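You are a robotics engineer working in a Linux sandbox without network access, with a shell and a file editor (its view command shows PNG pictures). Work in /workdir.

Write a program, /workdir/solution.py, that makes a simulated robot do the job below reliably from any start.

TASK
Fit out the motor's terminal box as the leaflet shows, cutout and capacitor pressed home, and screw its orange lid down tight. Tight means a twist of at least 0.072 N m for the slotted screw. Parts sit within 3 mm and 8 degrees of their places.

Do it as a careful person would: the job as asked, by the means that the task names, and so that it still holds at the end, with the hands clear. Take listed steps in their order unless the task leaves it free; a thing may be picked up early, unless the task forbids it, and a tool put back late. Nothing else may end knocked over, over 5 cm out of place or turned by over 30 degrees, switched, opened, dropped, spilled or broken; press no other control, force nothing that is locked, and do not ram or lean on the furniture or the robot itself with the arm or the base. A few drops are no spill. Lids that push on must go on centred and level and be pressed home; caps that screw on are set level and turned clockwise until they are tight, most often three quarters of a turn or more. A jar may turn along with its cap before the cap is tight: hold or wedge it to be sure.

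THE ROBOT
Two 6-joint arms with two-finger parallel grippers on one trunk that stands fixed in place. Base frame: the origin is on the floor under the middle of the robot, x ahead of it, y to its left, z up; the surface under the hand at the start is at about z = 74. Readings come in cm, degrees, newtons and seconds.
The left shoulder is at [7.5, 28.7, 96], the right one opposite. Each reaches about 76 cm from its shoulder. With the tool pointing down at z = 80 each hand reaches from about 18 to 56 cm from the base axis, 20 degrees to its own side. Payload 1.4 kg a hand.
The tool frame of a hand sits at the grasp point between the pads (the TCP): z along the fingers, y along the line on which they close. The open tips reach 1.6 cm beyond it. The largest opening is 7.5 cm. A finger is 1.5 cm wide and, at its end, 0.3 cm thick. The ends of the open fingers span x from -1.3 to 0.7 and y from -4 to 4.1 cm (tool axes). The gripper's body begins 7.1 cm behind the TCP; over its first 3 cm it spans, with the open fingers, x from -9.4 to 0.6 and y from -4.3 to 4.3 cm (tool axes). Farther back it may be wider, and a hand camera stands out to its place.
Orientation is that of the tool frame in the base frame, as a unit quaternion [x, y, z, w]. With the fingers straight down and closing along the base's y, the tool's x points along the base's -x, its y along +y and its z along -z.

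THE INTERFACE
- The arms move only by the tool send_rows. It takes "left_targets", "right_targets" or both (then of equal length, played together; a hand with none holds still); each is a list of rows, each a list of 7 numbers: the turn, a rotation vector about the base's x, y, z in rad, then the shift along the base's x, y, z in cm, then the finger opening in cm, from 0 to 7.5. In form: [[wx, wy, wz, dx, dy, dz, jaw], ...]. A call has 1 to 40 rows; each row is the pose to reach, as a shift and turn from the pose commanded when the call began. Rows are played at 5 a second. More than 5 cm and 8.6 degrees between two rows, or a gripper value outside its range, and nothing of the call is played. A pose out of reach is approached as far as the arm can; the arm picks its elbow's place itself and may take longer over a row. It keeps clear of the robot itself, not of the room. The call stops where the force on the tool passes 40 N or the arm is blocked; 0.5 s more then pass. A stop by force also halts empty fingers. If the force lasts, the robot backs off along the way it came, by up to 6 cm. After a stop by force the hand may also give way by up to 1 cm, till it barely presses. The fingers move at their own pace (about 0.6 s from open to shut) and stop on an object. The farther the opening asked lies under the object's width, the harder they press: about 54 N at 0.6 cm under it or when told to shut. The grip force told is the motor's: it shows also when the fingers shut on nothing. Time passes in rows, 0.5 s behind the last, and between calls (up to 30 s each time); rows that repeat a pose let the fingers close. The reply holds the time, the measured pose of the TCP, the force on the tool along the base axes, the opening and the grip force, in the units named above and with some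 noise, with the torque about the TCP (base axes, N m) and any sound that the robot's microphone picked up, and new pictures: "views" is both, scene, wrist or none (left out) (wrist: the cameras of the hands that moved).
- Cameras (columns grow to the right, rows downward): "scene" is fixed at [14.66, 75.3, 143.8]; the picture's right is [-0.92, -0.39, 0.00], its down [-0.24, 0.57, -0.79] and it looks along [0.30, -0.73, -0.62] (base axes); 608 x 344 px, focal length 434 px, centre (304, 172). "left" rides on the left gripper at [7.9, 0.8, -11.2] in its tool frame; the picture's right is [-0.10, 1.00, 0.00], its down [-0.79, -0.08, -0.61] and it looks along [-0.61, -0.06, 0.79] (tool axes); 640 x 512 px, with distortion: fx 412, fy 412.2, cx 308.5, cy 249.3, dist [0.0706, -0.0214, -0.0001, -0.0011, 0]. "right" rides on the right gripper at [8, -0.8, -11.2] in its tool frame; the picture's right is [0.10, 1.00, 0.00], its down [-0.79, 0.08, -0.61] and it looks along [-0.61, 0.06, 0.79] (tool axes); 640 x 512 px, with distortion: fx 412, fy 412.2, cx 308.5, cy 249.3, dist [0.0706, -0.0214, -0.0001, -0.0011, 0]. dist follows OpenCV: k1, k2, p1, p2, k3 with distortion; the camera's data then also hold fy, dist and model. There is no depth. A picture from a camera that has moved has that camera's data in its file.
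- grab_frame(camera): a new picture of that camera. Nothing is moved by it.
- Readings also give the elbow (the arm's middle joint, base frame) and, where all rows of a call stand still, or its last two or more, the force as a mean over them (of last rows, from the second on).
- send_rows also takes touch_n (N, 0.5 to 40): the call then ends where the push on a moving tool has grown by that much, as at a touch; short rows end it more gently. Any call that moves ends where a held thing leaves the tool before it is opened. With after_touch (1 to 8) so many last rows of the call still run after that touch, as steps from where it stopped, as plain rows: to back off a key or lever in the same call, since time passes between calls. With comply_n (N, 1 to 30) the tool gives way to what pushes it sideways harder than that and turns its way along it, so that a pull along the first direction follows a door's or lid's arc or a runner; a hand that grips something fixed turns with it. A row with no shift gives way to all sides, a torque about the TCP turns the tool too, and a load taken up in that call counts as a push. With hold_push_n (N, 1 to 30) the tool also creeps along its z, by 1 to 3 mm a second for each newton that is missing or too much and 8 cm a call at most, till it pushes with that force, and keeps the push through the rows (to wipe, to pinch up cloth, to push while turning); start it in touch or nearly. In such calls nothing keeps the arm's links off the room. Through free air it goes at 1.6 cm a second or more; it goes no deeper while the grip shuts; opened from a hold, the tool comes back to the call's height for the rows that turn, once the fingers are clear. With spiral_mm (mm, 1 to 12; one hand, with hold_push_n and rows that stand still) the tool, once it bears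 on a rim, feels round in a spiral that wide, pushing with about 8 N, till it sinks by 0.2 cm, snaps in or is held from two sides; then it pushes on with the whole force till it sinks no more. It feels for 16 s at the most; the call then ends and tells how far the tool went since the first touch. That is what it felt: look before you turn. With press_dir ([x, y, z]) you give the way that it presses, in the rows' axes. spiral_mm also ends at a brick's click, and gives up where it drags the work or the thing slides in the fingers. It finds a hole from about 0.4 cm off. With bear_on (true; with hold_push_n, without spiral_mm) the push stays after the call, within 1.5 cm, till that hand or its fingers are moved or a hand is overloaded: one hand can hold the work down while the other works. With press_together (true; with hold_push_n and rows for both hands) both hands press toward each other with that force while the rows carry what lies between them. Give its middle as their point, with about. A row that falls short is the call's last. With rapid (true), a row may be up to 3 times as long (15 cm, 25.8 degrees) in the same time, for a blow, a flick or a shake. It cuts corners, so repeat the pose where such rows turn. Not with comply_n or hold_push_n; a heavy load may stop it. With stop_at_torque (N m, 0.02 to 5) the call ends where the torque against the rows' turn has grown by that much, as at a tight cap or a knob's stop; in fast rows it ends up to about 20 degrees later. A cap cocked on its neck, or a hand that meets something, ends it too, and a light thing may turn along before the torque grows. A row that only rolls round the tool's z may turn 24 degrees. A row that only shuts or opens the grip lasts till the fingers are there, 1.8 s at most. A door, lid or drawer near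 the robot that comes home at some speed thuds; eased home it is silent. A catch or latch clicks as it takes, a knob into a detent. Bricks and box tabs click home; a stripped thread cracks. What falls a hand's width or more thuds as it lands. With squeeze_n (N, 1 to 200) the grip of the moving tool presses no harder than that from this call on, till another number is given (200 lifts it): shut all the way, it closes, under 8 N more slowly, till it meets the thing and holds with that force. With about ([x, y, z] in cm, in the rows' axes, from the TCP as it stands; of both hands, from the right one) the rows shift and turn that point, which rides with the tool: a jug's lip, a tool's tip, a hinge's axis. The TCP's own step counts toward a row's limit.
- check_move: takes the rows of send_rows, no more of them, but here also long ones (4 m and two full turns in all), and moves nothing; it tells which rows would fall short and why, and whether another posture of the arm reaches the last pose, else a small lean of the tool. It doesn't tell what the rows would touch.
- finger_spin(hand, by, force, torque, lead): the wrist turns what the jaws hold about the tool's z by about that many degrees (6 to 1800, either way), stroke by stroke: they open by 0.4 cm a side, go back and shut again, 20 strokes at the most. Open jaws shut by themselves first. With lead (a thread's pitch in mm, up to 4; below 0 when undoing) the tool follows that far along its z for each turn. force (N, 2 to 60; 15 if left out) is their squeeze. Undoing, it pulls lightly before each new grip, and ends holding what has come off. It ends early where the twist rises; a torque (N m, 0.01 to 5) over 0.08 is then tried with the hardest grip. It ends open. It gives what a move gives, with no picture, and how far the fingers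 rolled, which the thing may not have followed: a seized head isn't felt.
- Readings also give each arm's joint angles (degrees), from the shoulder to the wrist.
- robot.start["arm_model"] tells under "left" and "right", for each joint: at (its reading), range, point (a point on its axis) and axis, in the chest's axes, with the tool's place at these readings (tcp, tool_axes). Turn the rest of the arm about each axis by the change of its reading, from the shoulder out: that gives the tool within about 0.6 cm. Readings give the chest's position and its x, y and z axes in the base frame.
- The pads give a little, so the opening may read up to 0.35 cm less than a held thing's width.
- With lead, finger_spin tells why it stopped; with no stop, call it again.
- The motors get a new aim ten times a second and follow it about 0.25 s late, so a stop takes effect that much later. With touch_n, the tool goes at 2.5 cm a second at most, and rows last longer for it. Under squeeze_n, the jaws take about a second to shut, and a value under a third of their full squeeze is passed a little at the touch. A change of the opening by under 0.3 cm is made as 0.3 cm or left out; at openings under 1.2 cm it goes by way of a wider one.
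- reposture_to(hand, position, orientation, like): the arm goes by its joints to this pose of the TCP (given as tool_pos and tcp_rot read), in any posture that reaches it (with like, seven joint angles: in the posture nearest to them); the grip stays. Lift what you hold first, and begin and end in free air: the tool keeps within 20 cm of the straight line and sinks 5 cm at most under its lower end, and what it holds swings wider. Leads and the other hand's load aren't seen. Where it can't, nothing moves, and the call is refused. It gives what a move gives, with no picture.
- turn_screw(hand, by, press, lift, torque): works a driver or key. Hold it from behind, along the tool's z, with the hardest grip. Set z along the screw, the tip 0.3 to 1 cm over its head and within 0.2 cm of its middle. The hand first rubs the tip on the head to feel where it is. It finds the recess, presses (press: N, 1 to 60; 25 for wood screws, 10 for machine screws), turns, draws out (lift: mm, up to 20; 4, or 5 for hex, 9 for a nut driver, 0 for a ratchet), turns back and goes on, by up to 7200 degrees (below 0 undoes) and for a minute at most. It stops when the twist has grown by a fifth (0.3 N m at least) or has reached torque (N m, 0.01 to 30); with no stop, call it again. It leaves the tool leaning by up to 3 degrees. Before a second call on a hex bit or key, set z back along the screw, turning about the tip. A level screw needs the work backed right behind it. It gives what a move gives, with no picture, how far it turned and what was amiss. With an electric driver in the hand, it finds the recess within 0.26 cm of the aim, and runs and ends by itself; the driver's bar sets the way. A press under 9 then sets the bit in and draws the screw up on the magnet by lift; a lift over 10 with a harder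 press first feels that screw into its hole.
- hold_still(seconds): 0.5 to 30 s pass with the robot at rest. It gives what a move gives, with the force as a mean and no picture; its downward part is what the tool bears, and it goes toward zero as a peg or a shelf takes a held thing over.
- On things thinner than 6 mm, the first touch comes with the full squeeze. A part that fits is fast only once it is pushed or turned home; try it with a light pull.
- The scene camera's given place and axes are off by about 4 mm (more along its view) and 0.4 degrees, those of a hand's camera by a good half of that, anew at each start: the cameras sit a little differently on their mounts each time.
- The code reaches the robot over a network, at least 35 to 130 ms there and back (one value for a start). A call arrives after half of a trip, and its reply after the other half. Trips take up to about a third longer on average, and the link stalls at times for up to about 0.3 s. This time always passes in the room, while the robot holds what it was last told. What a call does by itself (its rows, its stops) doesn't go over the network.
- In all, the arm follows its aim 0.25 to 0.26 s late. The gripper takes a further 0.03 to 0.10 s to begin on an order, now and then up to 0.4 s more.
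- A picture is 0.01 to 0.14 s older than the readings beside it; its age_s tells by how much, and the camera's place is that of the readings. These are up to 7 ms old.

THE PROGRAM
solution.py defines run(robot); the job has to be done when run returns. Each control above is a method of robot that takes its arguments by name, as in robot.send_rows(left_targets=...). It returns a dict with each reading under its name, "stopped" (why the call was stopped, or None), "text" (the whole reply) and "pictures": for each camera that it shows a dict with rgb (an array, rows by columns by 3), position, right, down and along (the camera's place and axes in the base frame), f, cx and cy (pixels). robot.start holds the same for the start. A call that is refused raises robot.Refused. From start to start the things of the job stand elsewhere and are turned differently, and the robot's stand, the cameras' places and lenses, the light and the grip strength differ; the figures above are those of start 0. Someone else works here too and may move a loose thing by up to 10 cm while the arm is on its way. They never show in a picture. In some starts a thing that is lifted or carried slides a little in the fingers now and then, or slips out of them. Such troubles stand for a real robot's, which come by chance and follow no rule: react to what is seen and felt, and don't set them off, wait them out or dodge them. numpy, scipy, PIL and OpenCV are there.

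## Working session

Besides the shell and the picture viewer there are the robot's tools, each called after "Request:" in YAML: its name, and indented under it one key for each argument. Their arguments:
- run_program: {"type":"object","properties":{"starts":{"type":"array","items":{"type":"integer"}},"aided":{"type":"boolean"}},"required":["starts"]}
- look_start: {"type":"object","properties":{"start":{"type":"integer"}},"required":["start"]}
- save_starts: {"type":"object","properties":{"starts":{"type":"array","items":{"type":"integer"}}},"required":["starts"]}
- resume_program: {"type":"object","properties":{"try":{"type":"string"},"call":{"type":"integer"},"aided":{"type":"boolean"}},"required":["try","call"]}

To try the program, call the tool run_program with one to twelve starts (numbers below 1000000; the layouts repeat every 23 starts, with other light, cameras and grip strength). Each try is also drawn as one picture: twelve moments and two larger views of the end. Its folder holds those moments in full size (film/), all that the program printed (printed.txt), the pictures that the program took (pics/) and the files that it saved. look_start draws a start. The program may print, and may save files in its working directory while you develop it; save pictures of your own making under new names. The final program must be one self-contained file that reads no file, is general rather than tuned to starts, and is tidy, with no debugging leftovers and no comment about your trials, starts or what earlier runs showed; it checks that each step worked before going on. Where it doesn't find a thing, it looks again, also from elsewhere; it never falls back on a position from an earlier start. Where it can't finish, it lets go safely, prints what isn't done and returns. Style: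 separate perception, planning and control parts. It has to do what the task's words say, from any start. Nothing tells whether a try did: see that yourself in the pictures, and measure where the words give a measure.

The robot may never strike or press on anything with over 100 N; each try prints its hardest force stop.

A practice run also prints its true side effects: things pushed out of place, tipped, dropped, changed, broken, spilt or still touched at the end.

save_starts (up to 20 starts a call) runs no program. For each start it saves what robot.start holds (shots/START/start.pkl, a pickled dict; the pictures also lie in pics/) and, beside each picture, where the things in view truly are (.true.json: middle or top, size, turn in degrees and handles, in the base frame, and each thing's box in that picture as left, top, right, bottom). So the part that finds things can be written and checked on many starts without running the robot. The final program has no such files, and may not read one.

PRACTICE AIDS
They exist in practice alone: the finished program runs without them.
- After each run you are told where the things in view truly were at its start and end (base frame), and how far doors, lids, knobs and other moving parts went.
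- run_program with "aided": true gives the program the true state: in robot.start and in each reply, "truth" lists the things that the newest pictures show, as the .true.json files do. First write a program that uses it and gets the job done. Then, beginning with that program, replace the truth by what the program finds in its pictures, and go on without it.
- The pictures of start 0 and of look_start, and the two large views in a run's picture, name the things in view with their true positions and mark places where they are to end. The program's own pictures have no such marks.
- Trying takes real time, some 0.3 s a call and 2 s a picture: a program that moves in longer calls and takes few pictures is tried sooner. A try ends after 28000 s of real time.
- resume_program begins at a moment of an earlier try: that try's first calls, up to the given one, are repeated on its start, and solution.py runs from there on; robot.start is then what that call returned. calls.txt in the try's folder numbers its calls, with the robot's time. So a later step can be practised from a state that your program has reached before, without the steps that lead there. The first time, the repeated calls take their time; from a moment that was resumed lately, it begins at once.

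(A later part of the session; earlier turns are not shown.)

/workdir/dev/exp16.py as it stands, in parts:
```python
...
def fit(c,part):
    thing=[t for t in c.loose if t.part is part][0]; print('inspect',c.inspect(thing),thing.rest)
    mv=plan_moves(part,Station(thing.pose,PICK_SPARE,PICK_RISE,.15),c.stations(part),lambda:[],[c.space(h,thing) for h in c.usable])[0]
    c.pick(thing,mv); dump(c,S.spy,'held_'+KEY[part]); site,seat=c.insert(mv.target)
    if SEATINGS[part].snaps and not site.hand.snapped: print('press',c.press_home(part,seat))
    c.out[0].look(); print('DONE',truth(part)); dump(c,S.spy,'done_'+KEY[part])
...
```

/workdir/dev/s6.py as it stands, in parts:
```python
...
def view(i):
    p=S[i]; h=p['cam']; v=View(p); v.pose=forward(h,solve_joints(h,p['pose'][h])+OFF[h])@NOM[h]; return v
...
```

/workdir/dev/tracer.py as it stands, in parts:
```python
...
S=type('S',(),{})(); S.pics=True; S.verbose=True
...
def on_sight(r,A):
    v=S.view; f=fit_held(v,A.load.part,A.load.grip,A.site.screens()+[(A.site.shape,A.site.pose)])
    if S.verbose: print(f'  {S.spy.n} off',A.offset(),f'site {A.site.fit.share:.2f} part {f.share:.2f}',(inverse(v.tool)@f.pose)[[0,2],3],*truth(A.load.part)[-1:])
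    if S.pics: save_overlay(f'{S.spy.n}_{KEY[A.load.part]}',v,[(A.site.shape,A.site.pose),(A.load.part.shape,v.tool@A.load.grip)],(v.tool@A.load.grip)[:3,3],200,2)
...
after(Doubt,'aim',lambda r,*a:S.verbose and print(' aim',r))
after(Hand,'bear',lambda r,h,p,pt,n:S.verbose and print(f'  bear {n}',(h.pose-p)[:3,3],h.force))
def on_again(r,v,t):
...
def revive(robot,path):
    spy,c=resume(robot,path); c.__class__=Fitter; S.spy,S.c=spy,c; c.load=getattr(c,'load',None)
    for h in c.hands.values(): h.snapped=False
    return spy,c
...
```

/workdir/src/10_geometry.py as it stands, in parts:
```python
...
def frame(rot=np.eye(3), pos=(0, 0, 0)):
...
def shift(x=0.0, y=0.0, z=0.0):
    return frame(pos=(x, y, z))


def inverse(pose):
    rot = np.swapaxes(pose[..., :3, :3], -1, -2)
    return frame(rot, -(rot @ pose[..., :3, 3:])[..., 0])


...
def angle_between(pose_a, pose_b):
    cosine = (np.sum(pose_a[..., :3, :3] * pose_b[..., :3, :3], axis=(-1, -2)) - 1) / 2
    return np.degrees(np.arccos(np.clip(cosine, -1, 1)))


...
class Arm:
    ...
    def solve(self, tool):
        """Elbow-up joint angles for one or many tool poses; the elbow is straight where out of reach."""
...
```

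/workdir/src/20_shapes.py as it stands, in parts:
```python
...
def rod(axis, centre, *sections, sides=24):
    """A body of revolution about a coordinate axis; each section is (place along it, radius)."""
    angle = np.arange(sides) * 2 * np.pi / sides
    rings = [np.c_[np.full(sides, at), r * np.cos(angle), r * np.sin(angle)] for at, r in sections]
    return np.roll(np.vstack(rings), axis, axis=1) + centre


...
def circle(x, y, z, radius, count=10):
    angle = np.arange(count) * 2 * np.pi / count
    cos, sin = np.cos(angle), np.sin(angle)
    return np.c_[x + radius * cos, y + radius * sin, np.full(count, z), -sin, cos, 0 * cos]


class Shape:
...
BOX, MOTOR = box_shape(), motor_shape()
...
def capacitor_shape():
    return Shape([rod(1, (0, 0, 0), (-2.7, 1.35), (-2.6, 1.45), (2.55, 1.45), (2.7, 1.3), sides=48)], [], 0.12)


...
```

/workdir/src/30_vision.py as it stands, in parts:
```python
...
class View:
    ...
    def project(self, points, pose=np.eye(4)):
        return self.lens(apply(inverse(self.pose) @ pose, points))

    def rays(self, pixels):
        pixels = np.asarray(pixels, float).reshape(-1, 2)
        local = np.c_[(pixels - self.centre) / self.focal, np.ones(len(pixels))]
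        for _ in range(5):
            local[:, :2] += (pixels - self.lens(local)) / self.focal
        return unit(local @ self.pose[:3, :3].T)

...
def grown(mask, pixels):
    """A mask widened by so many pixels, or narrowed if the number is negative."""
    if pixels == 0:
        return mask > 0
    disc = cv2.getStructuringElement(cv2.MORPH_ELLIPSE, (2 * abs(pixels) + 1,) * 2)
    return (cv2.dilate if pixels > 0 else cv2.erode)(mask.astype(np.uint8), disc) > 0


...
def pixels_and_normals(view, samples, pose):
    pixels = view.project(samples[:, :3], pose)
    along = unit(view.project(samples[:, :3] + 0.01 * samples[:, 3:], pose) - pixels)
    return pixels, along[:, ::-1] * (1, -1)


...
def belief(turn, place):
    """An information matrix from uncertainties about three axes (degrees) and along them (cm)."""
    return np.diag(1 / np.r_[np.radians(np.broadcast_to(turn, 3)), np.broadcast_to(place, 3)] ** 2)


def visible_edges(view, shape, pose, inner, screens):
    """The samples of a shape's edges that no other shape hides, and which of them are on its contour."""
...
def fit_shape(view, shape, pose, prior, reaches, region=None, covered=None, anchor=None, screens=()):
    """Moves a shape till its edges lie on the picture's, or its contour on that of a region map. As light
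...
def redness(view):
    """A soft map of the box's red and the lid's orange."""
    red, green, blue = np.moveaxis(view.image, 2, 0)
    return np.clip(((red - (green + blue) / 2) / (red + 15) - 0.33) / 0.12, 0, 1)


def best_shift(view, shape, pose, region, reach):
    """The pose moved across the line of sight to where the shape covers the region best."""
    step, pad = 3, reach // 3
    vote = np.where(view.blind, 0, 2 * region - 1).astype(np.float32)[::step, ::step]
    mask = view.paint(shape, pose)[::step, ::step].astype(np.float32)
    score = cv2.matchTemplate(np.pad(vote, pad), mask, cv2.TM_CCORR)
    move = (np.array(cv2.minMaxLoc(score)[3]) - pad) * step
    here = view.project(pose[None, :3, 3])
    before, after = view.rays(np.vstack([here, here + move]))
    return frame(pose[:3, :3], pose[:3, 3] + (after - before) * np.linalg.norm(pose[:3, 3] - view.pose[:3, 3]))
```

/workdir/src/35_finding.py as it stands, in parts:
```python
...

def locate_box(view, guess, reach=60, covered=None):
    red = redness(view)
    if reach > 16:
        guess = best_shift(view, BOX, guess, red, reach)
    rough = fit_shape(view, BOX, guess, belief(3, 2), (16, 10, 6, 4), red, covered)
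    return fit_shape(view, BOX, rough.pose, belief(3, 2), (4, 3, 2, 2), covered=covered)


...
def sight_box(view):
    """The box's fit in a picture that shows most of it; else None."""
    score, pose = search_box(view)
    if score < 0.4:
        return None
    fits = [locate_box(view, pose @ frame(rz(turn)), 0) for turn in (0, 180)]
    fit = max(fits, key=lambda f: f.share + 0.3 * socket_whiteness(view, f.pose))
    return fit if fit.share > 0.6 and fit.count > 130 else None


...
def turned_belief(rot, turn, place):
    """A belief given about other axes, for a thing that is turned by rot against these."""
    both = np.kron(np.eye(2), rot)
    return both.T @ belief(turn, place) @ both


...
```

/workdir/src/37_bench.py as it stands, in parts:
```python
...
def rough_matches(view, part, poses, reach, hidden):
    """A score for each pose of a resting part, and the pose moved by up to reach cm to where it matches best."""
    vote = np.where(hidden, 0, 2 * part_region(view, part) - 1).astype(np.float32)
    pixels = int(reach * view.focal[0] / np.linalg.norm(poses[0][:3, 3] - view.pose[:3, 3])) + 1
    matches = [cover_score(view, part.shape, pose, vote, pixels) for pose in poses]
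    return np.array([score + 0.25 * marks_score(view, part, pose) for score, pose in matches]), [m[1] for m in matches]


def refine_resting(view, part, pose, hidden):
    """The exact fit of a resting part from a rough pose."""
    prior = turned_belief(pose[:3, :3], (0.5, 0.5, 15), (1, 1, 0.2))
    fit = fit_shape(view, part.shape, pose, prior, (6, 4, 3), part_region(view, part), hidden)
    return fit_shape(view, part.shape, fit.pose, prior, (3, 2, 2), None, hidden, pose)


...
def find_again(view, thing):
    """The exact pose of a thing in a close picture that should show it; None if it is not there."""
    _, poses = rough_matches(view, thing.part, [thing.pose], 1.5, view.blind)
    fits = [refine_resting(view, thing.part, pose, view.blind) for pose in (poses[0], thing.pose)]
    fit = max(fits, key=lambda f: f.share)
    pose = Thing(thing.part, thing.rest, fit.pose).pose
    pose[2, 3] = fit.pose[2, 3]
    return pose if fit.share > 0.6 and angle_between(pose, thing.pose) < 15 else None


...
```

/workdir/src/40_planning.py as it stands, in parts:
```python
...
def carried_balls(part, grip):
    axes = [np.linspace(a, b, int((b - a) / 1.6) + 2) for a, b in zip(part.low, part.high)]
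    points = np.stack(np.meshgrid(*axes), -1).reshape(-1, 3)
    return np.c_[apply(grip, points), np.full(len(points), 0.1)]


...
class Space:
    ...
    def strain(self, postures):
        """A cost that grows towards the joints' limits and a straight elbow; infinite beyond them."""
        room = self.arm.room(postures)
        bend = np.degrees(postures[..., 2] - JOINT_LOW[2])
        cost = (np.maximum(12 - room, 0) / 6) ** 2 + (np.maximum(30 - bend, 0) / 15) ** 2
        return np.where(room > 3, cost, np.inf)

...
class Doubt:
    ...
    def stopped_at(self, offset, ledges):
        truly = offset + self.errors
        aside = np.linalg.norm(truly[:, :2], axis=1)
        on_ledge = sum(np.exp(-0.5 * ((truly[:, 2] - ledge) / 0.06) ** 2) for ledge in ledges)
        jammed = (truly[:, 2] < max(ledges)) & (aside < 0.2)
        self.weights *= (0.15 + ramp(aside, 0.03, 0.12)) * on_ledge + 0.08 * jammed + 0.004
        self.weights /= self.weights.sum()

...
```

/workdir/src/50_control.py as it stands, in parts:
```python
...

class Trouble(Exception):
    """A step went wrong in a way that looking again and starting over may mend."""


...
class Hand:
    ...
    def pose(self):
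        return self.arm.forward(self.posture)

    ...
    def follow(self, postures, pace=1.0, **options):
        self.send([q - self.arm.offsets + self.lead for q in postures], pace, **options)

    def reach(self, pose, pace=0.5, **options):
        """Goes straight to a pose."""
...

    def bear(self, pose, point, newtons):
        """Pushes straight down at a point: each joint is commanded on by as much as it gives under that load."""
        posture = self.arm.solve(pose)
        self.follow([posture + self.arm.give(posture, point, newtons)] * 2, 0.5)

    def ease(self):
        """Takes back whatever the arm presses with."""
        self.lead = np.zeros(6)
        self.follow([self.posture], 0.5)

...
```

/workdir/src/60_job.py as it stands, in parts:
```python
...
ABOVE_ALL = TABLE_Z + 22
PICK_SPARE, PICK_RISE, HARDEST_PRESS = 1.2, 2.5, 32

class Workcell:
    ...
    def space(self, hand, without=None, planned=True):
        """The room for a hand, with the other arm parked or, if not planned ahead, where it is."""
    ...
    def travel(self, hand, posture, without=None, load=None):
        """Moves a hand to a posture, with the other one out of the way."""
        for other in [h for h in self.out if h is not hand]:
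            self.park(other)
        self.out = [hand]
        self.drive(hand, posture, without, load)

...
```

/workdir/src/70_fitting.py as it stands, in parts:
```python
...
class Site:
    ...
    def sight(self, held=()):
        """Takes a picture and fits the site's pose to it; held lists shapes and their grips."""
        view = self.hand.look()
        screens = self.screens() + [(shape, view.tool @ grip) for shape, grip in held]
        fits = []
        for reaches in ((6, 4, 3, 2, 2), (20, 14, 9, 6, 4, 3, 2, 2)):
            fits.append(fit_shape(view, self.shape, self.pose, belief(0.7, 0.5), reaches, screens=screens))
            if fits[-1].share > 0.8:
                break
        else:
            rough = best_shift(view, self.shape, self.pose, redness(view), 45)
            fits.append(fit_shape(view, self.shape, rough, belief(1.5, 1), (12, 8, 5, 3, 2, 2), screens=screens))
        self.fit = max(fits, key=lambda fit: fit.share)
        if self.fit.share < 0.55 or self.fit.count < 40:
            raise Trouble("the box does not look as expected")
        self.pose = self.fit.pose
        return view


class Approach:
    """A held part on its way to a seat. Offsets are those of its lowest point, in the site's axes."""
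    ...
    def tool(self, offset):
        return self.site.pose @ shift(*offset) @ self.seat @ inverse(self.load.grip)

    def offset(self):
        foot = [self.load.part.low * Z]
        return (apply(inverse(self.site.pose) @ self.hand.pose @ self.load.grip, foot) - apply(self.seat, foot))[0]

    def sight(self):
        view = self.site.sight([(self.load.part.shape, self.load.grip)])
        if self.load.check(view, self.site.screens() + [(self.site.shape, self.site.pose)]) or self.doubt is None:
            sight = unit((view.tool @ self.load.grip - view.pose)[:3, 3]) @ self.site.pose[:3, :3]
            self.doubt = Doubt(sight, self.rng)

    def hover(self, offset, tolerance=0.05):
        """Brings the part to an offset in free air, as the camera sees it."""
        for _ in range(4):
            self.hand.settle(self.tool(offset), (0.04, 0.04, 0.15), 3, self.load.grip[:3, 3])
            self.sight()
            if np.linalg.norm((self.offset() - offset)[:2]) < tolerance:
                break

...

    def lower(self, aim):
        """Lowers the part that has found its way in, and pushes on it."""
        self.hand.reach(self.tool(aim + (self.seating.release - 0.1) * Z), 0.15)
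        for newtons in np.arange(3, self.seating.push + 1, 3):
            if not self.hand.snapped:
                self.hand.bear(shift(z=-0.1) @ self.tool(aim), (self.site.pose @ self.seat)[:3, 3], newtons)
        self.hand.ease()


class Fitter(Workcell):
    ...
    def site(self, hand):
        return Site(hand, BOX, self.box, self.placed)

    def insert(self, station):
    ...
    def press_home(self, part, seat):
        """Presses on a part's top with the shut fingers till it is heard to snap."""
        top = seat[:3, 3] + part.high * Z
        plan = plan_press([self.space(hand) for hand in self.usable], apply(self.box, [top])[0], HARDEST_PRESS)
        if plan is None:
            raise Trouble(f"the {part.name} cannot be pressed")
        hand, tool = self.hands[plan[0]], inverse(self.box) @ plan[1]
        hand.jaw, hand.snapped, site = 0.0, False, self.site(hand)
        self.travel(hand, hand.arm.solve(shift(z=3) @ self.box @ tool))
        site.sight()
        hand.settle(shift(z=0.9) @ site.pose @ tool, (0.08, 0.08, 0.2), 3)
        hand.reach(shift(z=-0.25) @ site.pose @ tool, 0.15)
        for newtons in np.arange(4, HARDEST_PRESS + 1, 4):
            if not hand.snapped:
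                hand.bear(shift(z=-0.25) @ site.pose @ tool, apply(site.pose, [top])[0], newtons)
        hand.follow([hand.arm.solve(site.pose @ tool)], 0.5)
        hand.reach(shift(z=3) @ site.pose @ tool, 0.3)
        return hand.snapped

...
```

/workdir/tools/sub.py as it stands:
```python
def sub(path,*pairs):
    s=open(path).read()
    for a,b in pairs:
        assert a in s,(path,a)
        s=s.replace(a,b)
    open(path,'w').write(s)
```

View /workdir/tmp/a.png

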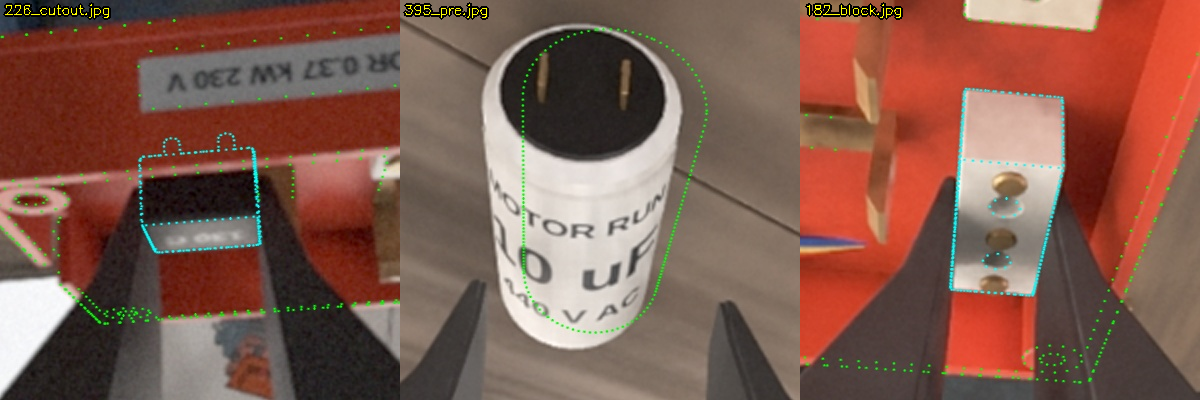

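```bash
cd /workdir; python - <<'E'
import sys; sys.path.insert(0,'tools')
from sub import sub
s=open('src/30_vision.py').read()
a=s.index('def best_shift')
s=s[:a]+'''def moved_in_picture(view, pose, pixels):
    """A pose moved across the line of sight by so many pixels."""
    here = view.project(pose[None, :3, 3])
    before, after = view.rays(np.vstack([here, here + pixels]))
    return frame(pose[:3, :3], pose[:3, 3] + (after - before) * np.linalg.norm(pose[:3, 3] - view.pose[:3, 3]))


@functools.lru_cache(maxsize=2)
def edge_maps(view):
    """For eight directions of the normal, how clear an edge there is near each pixel of a half-sized picture."""
    small = cv2.resize(view.image, None, fx=0.5, fy=0.5, interpolation=cv2.INTER_AREA)
    across, down = (cv2.Sobel(small, -1, *order) / 4 for order in ((1, 0), (0, 1)))
    slopes = np.array([np.linalg.norm(across * np.cos(a) + down * np.sin(a), axis=2) for a in np.arange(8) * np.pi / 8])
    clear = np.sqrt(np.clip(slopes - np.roll(slopes, 4, 0) - 3, 0, 60)).astype(np.float32)
    clear[:, grown(view.blind, 2)[::2, ::2]] = 1.5
    return np.array([cv2.GaussianBlur(layer, (0, 0), 1.0) for layer in clear])


def best_shift(view, shape, pose, reach, screens=()):
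    """The pose moved by up to reach cm across the line of sight to where the shape's edges match best."""
    pad = int(reach * view.focal[0] / np.linalg.norm(pose[:3, 3] - view.pose[:3, 3]) / 2) + 1
    maps = np.pad(edge_maps(view), ((0, 0), (pad, pad), (pad, pad)), constant_values=1.5)
    pixels, normals = pixels_and_normals(view, visible_edges(view, shape, pose, True, screens)[0], pose)
    layers = np.round(np.arctan2(normals[:, 1], normals[:, 0]) * 8 / np.pi).astype(int) % 8
    score, inside = np.zeros((2 * pad + 1,) * 2), view.inside(pixels)
    for (column, row), layer in zip((pixels[inside] / 2 + 0.25).astype(int), layers[inside]):
        score += maps[layer, row : row + 2 * pad + 1, column : column + 2 * pad + 1]
    return moved_in_picture(view, pose, 2 * (np.array(cv2.minMaxLoc(score)[3]) - pad))
'''
open('src/30_vision.py','w').write(s)
sub('src/35_finding.py',('''def locate_box(view, guess, reach=60, covered=None):
    red = redness(view)
    if reach > 16:
        guess = best_shift(view, BOX, guess, red, reach)
    rough = fit_shape(view, BOX, guess, belief(3, 2), (16, 10, 6, 4), red, covered)
    return fit_shape(view, BOX, rough.pose, belief(3, 2), (4, 3, 2, 2), covered=covered)''','''def locate_box(view, guess):
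    rough = fit_shape(view, BOX, guess, belief(3, 2), (16, 10, 6, 4), redness(view))
    return fit_shape(view, BOX, rough.pose, belief(3, 2), (4, 3, 2, 2))'''),("frame(rz(turn)), 0)","frame(rz(turn)))"))
sub('src/37_bench.py',('''    _, poses = rough_matches(view, thing.part, [thing.pose], 1.5, view.blind)
    fits = [refine_resting(view, thing.part, pose, view.blind) for pose in (poses[0], thing.pose)]
''','''    part, prior = thing.part, turned_belief(thing.pose[:3, :3], (0.5, 0.5, 8), (0.6, 0.6, 0.2))
    starts = [best_shift(view, part.shape, thing.pose, 1.3), rough_matches(view, part, [thing.pose], 1.5, view.blind)[1][0]]
    fits = [fit_shape(view, part.shape, start, prior, (6, 4, 3, 2, 2), anchor=thing.pose) for start in starts]
'''))
sub('src/20_shapes.py',('''    return Shape([rod(1, (0, 0, 0), (-2.7, 1.35), (-2.6, 1.45), (2.55, 1.45), (2.7, 1.3), sides=48)], [], 0.12)''',
'''    body = rod(1, (0, 0, 0), (-2.7, 1.35), (-2.6, 1.45), (2.55, 1.45), (2.7, 1.3), sides=48)
    return Shape([body], [circle(0, 0, -2.7, 1.18, 48)[:, [0, 2, 1, 3, 5, 4]]], 0.12)'''))
s=open('src/70_fitting.py').read()
a=s.index("        fits = []\n"); b=s.index("        self.pose = self.fit.pose")
s=s[:a]+'''        start = best_shift(view, self.shape, self.pose, 1.2, screens)
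        self.fit = fit_shape(view, self.shape, start, belief(0.7, 0.5), (7, 5, 3, 2, 2), screens=screens)
        if self.fit.share < 0.45 or self.fit.count < 40:
            raise Trouble("the box does not look as expected")
'''+s[b:]
a=s.index("    def hover("); b=s.index("    def lower(")
s=s[:a]+'''    def shake_in(self):
        """Pushes straight down on a part that is part of the way in, and rocks it a little."""
        for newtons in (3, 6):
            here = self.offset()
            for sway in (0.25 * X, -0.25 * X, 0.25 * Y, -0.25 * Y, 0 * Z):
                self.hand.bear(self.tool(here + sway - 0.3 * Z), (self.site.pose @ self.seat)[:3, 3], newtons, 1)
            if self.offset()[2] < self.seating.inside - 0.25:
                break
        self.sight()

    def find_way_in(self, tries=30):
        """Touches down lightly till the part sinks past the height at which a miss is stopped. The command is
        corrected each time by a share of the miss that the camera saw."""
        entry, inside = max(self.seating.ledges), self.seating.inside
        self.hand.reach(self.tool((0, 0, entry + 0.7)), 0.3)
        self.sight()
        aim, doubt = np.zeros(3), None
        for count in range(tries):
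            if doubt is not self.doubt:
                doubt, command, since = self.doubt, self.tool(aim), count
            command[2, 3] = self.tool(aim)[2, 3]
            self.hand.dip(command, entry + (0.7 if count > since else 0.9), entry - (0.65 if count > since else -0.4))
            self.sight()
            if inside <= (self.offset() - aim)[2] < min(self.seating.ledges) - 0.2:
                self.shake_in()
            if (self.offset() - aim)[2] < inside:
                return aim
            if count > since:
                self.doubt.stopped_at(self.offset(), self.seating.ledges)
            last, aim = aim, self.doubt.aim(self.rng)
            correction = aim - last + max(0.4, 1 / (1 + 0.4 * (count - since))) * (last - self.offset())
            command[:3, 3] += self.site.pose[:3, :3] @ correction
        raise Trouble(f"the {self.load.part.name} does not go in")

'''+s[b:]
s=s.replace("HARDEST_PRESS + 1, 4)","HARDEST_PRESS + 1, 3)")
open('src/70_fitting.py','w').write(s)
sub('src/60_job.py',("1.2, 2.5, 32","1.2, 2.5, 37"))
sub('src/50_control.py',("    def bear(self, pose, point, newtons):","""    def dip(self, pose, high, low):
        \"\"\"Rises to one height over a pose and comes straight down to another. Every joint comes in from the same
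        side each time, so that friction and play shift the landing by the same amount.\"\"\"
        line = self.arm.solve(np.array([shift(z=z) @ pose for z in np.linspace(high, low, int((high - low) / 0.25) + 2)]))
        way = (line[0] - line[-1]) / (high - low)
        aside = np.where(way > 0, 1, -1) * np.maximum(PLAY - 0.7 * np.abs(way), 0) * (1, 0.3, 0, 0, 1, 1)
        self.lead = np.zeros(6)
        self.follow([line[0], line[0] + aside, line[0] + aside, line[0] + 0.3 * aside, line[0], *line, line[-1]])

    def bear(self, pose, point, newtons, rows=2):"""),("point, newtons)] * 2, 0.5)","point, newtons)] * rows, 0.5)"),
("class Trouble(","PLAY = np.radians(1.1)\n\n\nclass Trouble("),("=====\n\n\nPLAY","=====\n\nPLAY"))
E
cat > dev/exp17.py <<'E'
from tracer import *
def run(robot):
    try:
        spy,c=revive(robot,'/workdir/runs/038_start6/held_block.ck'); S.pics=False
        load=c.load; A=Approach(load,c.site(load.hand),BLOCK.seats[1],c.rng)
        if angle_between(A.tool((0,0,0)),load.hand.pose)>120: pass
        A.seat=min(BLOCK.seats,key=lambda s:c.space(load.hand).strain(load.hand.arm.solve(c.box@s@inverse(load.grip))))
        c.travel(load.hand,load.hand.arm.solve(A.tool((0,0,3.2))),load=carried_balls(load.part,load.grip)); S.verbose=True
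        for k in range(4):
            A.doubt=None; A.sight(); A.find_way_in(); print('IN',spy.t); load.hand.ease(); load.hand.reach(A.tool((0,0,3.2)),.3)
    except Exception: traceback.print_exc()
E
sed -i 's/exp16/exp17/' solution.py; sed -i "s/^after(Doubt,'aim'.*/after(Doubt,'aim',lambda r,*a:setattr(S,'aim',r))/; s/print(f'  {S.spy.n} off',A.offset(),/print(f'  {S.spy.n} aim',getattr(S,'aim',0),'off',A.offset(),/; s/lambda r,h,p,pt,n:S.verbose and/lambda r,h,p,pt,n,rows=2:S.verbose and rows==2 and/" dev/tracer.py; cd dev && python -c "import exp17"
```

```text
(no output)
```

Request:
resume_program:
  try: "038_start6"
  call: 82

```text
start 6: the program ran to its end; ended at 243 s after 56 calls; force stops 0; side effects: tb block is still touched; picture: runs/039_start6/film.png
truly, at the start (base frame, cm): terminal block middle [38.4, -10.6, 74.7], turned -107.0 degrees; cable grommet middle [33.3, 11.4, 74.9], turned -93.0 degrees; hooded box lid middle [54.1, -24.9, 75.7], turned -178.0 degrees; thermal cutout middle [55.4, 27.9, 74.9], turned -138.0 degrees; run capacitor middle [44.4, 15.1, 75.5], turned -148.0 degrees; slotted screw middle [36.4, -24.4, 74.4], turned -72.0 degrees; slotted screw middle [39.7, 1.9, 74.3], turned 167.0 degrees; slotted screw middle [49.9, -37.8, 74.4], turned 154.0 degrees; open pump motor middle [50.5, -5.9, 81.3], turned -90.0 degrees; flat screwdriver middle [60.0, 18.2, 85.3], turned -86.0 degrees; blue wound pole middle [40.1, -50.0, 76.8], turned 0.0 degrees; blue wound pole middle [47.1, -50.0, 76.8], turned 0.0 degrees; cross screwdriver middle [57.7, -50.5, 84.8], turned -107.0 degrees; yellow wound pole middle [40.1, -57.0, 76.8], turned 0.0 degrees
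truly, at the end (base frame, cm): terminal block middle [47.5, -2.7, 90.1], turned -90.0 degrees; cable grommet middle [33.3, 11.4, 74.9], turned -93.0 degrees; hooded box lid middle [54.1, -24.9, 75.7], turned -178.0 degrees; thermal cutout middle [55.4, 27.9, 74.9], turned -138.0 degrees; run capacitor middle [44.4, 15.1, 75.5], turned -148.0 degrees; slotted screw middle [36.4, -24.4, 74.4], turned -72.0 degrees; slotted screw middle [39.7, 1.9, 74.3], turned 167.0 degrees; slotted screw middle [49.9, -37.8, 74.4], turned 154.0 degrees; open pump motor middle [50.5, -5.9, 81.3], turned -90.0 degrees; flat screwdriver middle [60.0, 18.2, 85.3], turned -86.0 degrees; leaflet middle [82.0, 5.5, 87.3], turned -102.0 degrees
  85 aim 0 off [ 0.1  -0.15  3.07] site 0.99 part 0.92 [0.34 1.38]
  87 aim 0 off [-0.08  0.03  1.45] site 0.98 part 0.91 [0.34 1.37]
  89 aim 0 off [ 0.02 -0.15  1.27] site 0.97 part 0.90 [0.34 1.38]
  91 aim [ 0. -0.  0.] off [0.03 0.02 1.28] site 0.98 part 0.92 [0.34 1.38]
  93 aim [ 0.01 -0.15  0.14] off [-0.02 -0.2   0.52] site 0.94 part 0.87 [0.33 1.38]
IN 190.3
  96 aim [ 0.01 -0.15  0.14] off [-0.05 -0.09  3.15] site 0.98 part 0.91 [0.34 1.38]
  98 aim [ 0.01 -0.15  0.14] off [ 0.13 -0.03  1.9 ] site 0.97 part 0.91 [0.34 1.38]
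  100 aim [ 0.01 -0.15  0.14] off [ 0.06 -0.28  1.28] site 0.95 part 0.91 [0.34 1.38]
  102 aim [ 0.   -0.01  0.01] off [0.05 0.02 1.28] site 0.98 part 0.91 [0.33 1.39]
  104 aim [ 0.01 -0.14  0.13] off [-0.02  0.02  1.25] site 0.97 part 0.92 [0.33 1.39]
  106 aim [ 0.01 -0.15  0.14] off [-0.1  -0.21  0.41] site 0.96 part 0.90 [0.33 1.38]
IN 206.8
  109 aim [ 0.01 -0.15  0.14] off [ 0.05 -0.14  3.36] site 0.98 part 0.93 [0.34 1.39]
  111 aim [ 0.01 -0.15  0.14] off [-0.08 -0.06  1.35] site 0.97 part 0.90 [0.33 1.39]
  113 aim [ 0.01 -0.15  0.14] off [ 0.   -0.13  1.33] site 0.98 part 0.93 [0.33 1.39]
  115 aim [ 0. -0. -0.] off [ 0.07 -0.01  1.24] site 0.98 part 0.92 [0.33 1.4 ]
  117 aim [ 0.01 -0.12  0.11] off [-0.01 -0.04  1.25] site 0.98 part 0.89 [0.32 1.4 ]
  119 aim [ 0.01 -0.16  0.14] off [ 0.   -0.21  0.37] site 0.93 part 0.87 [0.32 1.4 ]
IN 223.5
  122 aim [ 0.01 -0.16  0.14] off [-0.   -0.08  3.36] site 0.98 part 0.91 [0.33 1.39]
  124 aim [ 0.01 -0.16  0.14] off [-0.04 -0.12  1.59] site 0.97 part 0.91 [0.33 1.39]
  126 aim [ 0.01 -0.16  0.14] off [-0.07 -0.16  1.21] site 0.97 part 0.93 [0.32 1.4 ]
  128 aim [-0.  0. -0.] off [0.07 0.21 1.26] site 0.98 part 0.92 [0.32 1.4 ]
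  130 aim [ 0.   -0.11  0.11] off [ 0.02 -0.19  0.67] site 0.95 part 0.89 [0.33 1.4 ]
  136 aim [ 0.   -0.11  0.11] off [-0.08 -0.31  0.12] site 0.94 part 0.92 [0.31 1.42]
IN 240.8
```

```bash
cd /workdir; ls; wc -l src/*.py; ls dev tools; ls runs | tail -5
```

```text
dev
pics
runs
shots
solution.py
src
start0
tmp
tools
  181 src/10_geometry.py
  182 src/20_shapes.py
   82 src/25_parts.py
  225 src/30_vision.py
  117 src/35_finding.py
  263 src/37_bench.py
  430 src/40_planning.py
  134 src/50_control.py
  193 src/60_job.py
  173 src/70_fitting.py
 1980 total
dev:
__pycache__
akin.py
bias.py
boxba.py
boxobs.py
caldbg.py
edge.py
errfit.py
errfit2.py
ex.py
exp1.py
exp10.py
exp11.py
exp12.py
exp13.py
exp14.py
exp15.py
exp16.py
exp17.py
exp2.py
exp3.py
exp4.py
exp5.py
exp6.py
exp7.py
exp8.py
exp9.py
findtest.py
fingerfit.py
fitbox.py
fric.py
harness.py
kin.py
lib.py
measure.py
mounts.py
plantest.py
run1.py
s6.py
sv.py
tracer.py
vis0.py

tools:
__pycache__
plot.py
sheet.py
snaps.py
sub.py
035_start21
036_start21
037_start21
038_start6
039_start6
```

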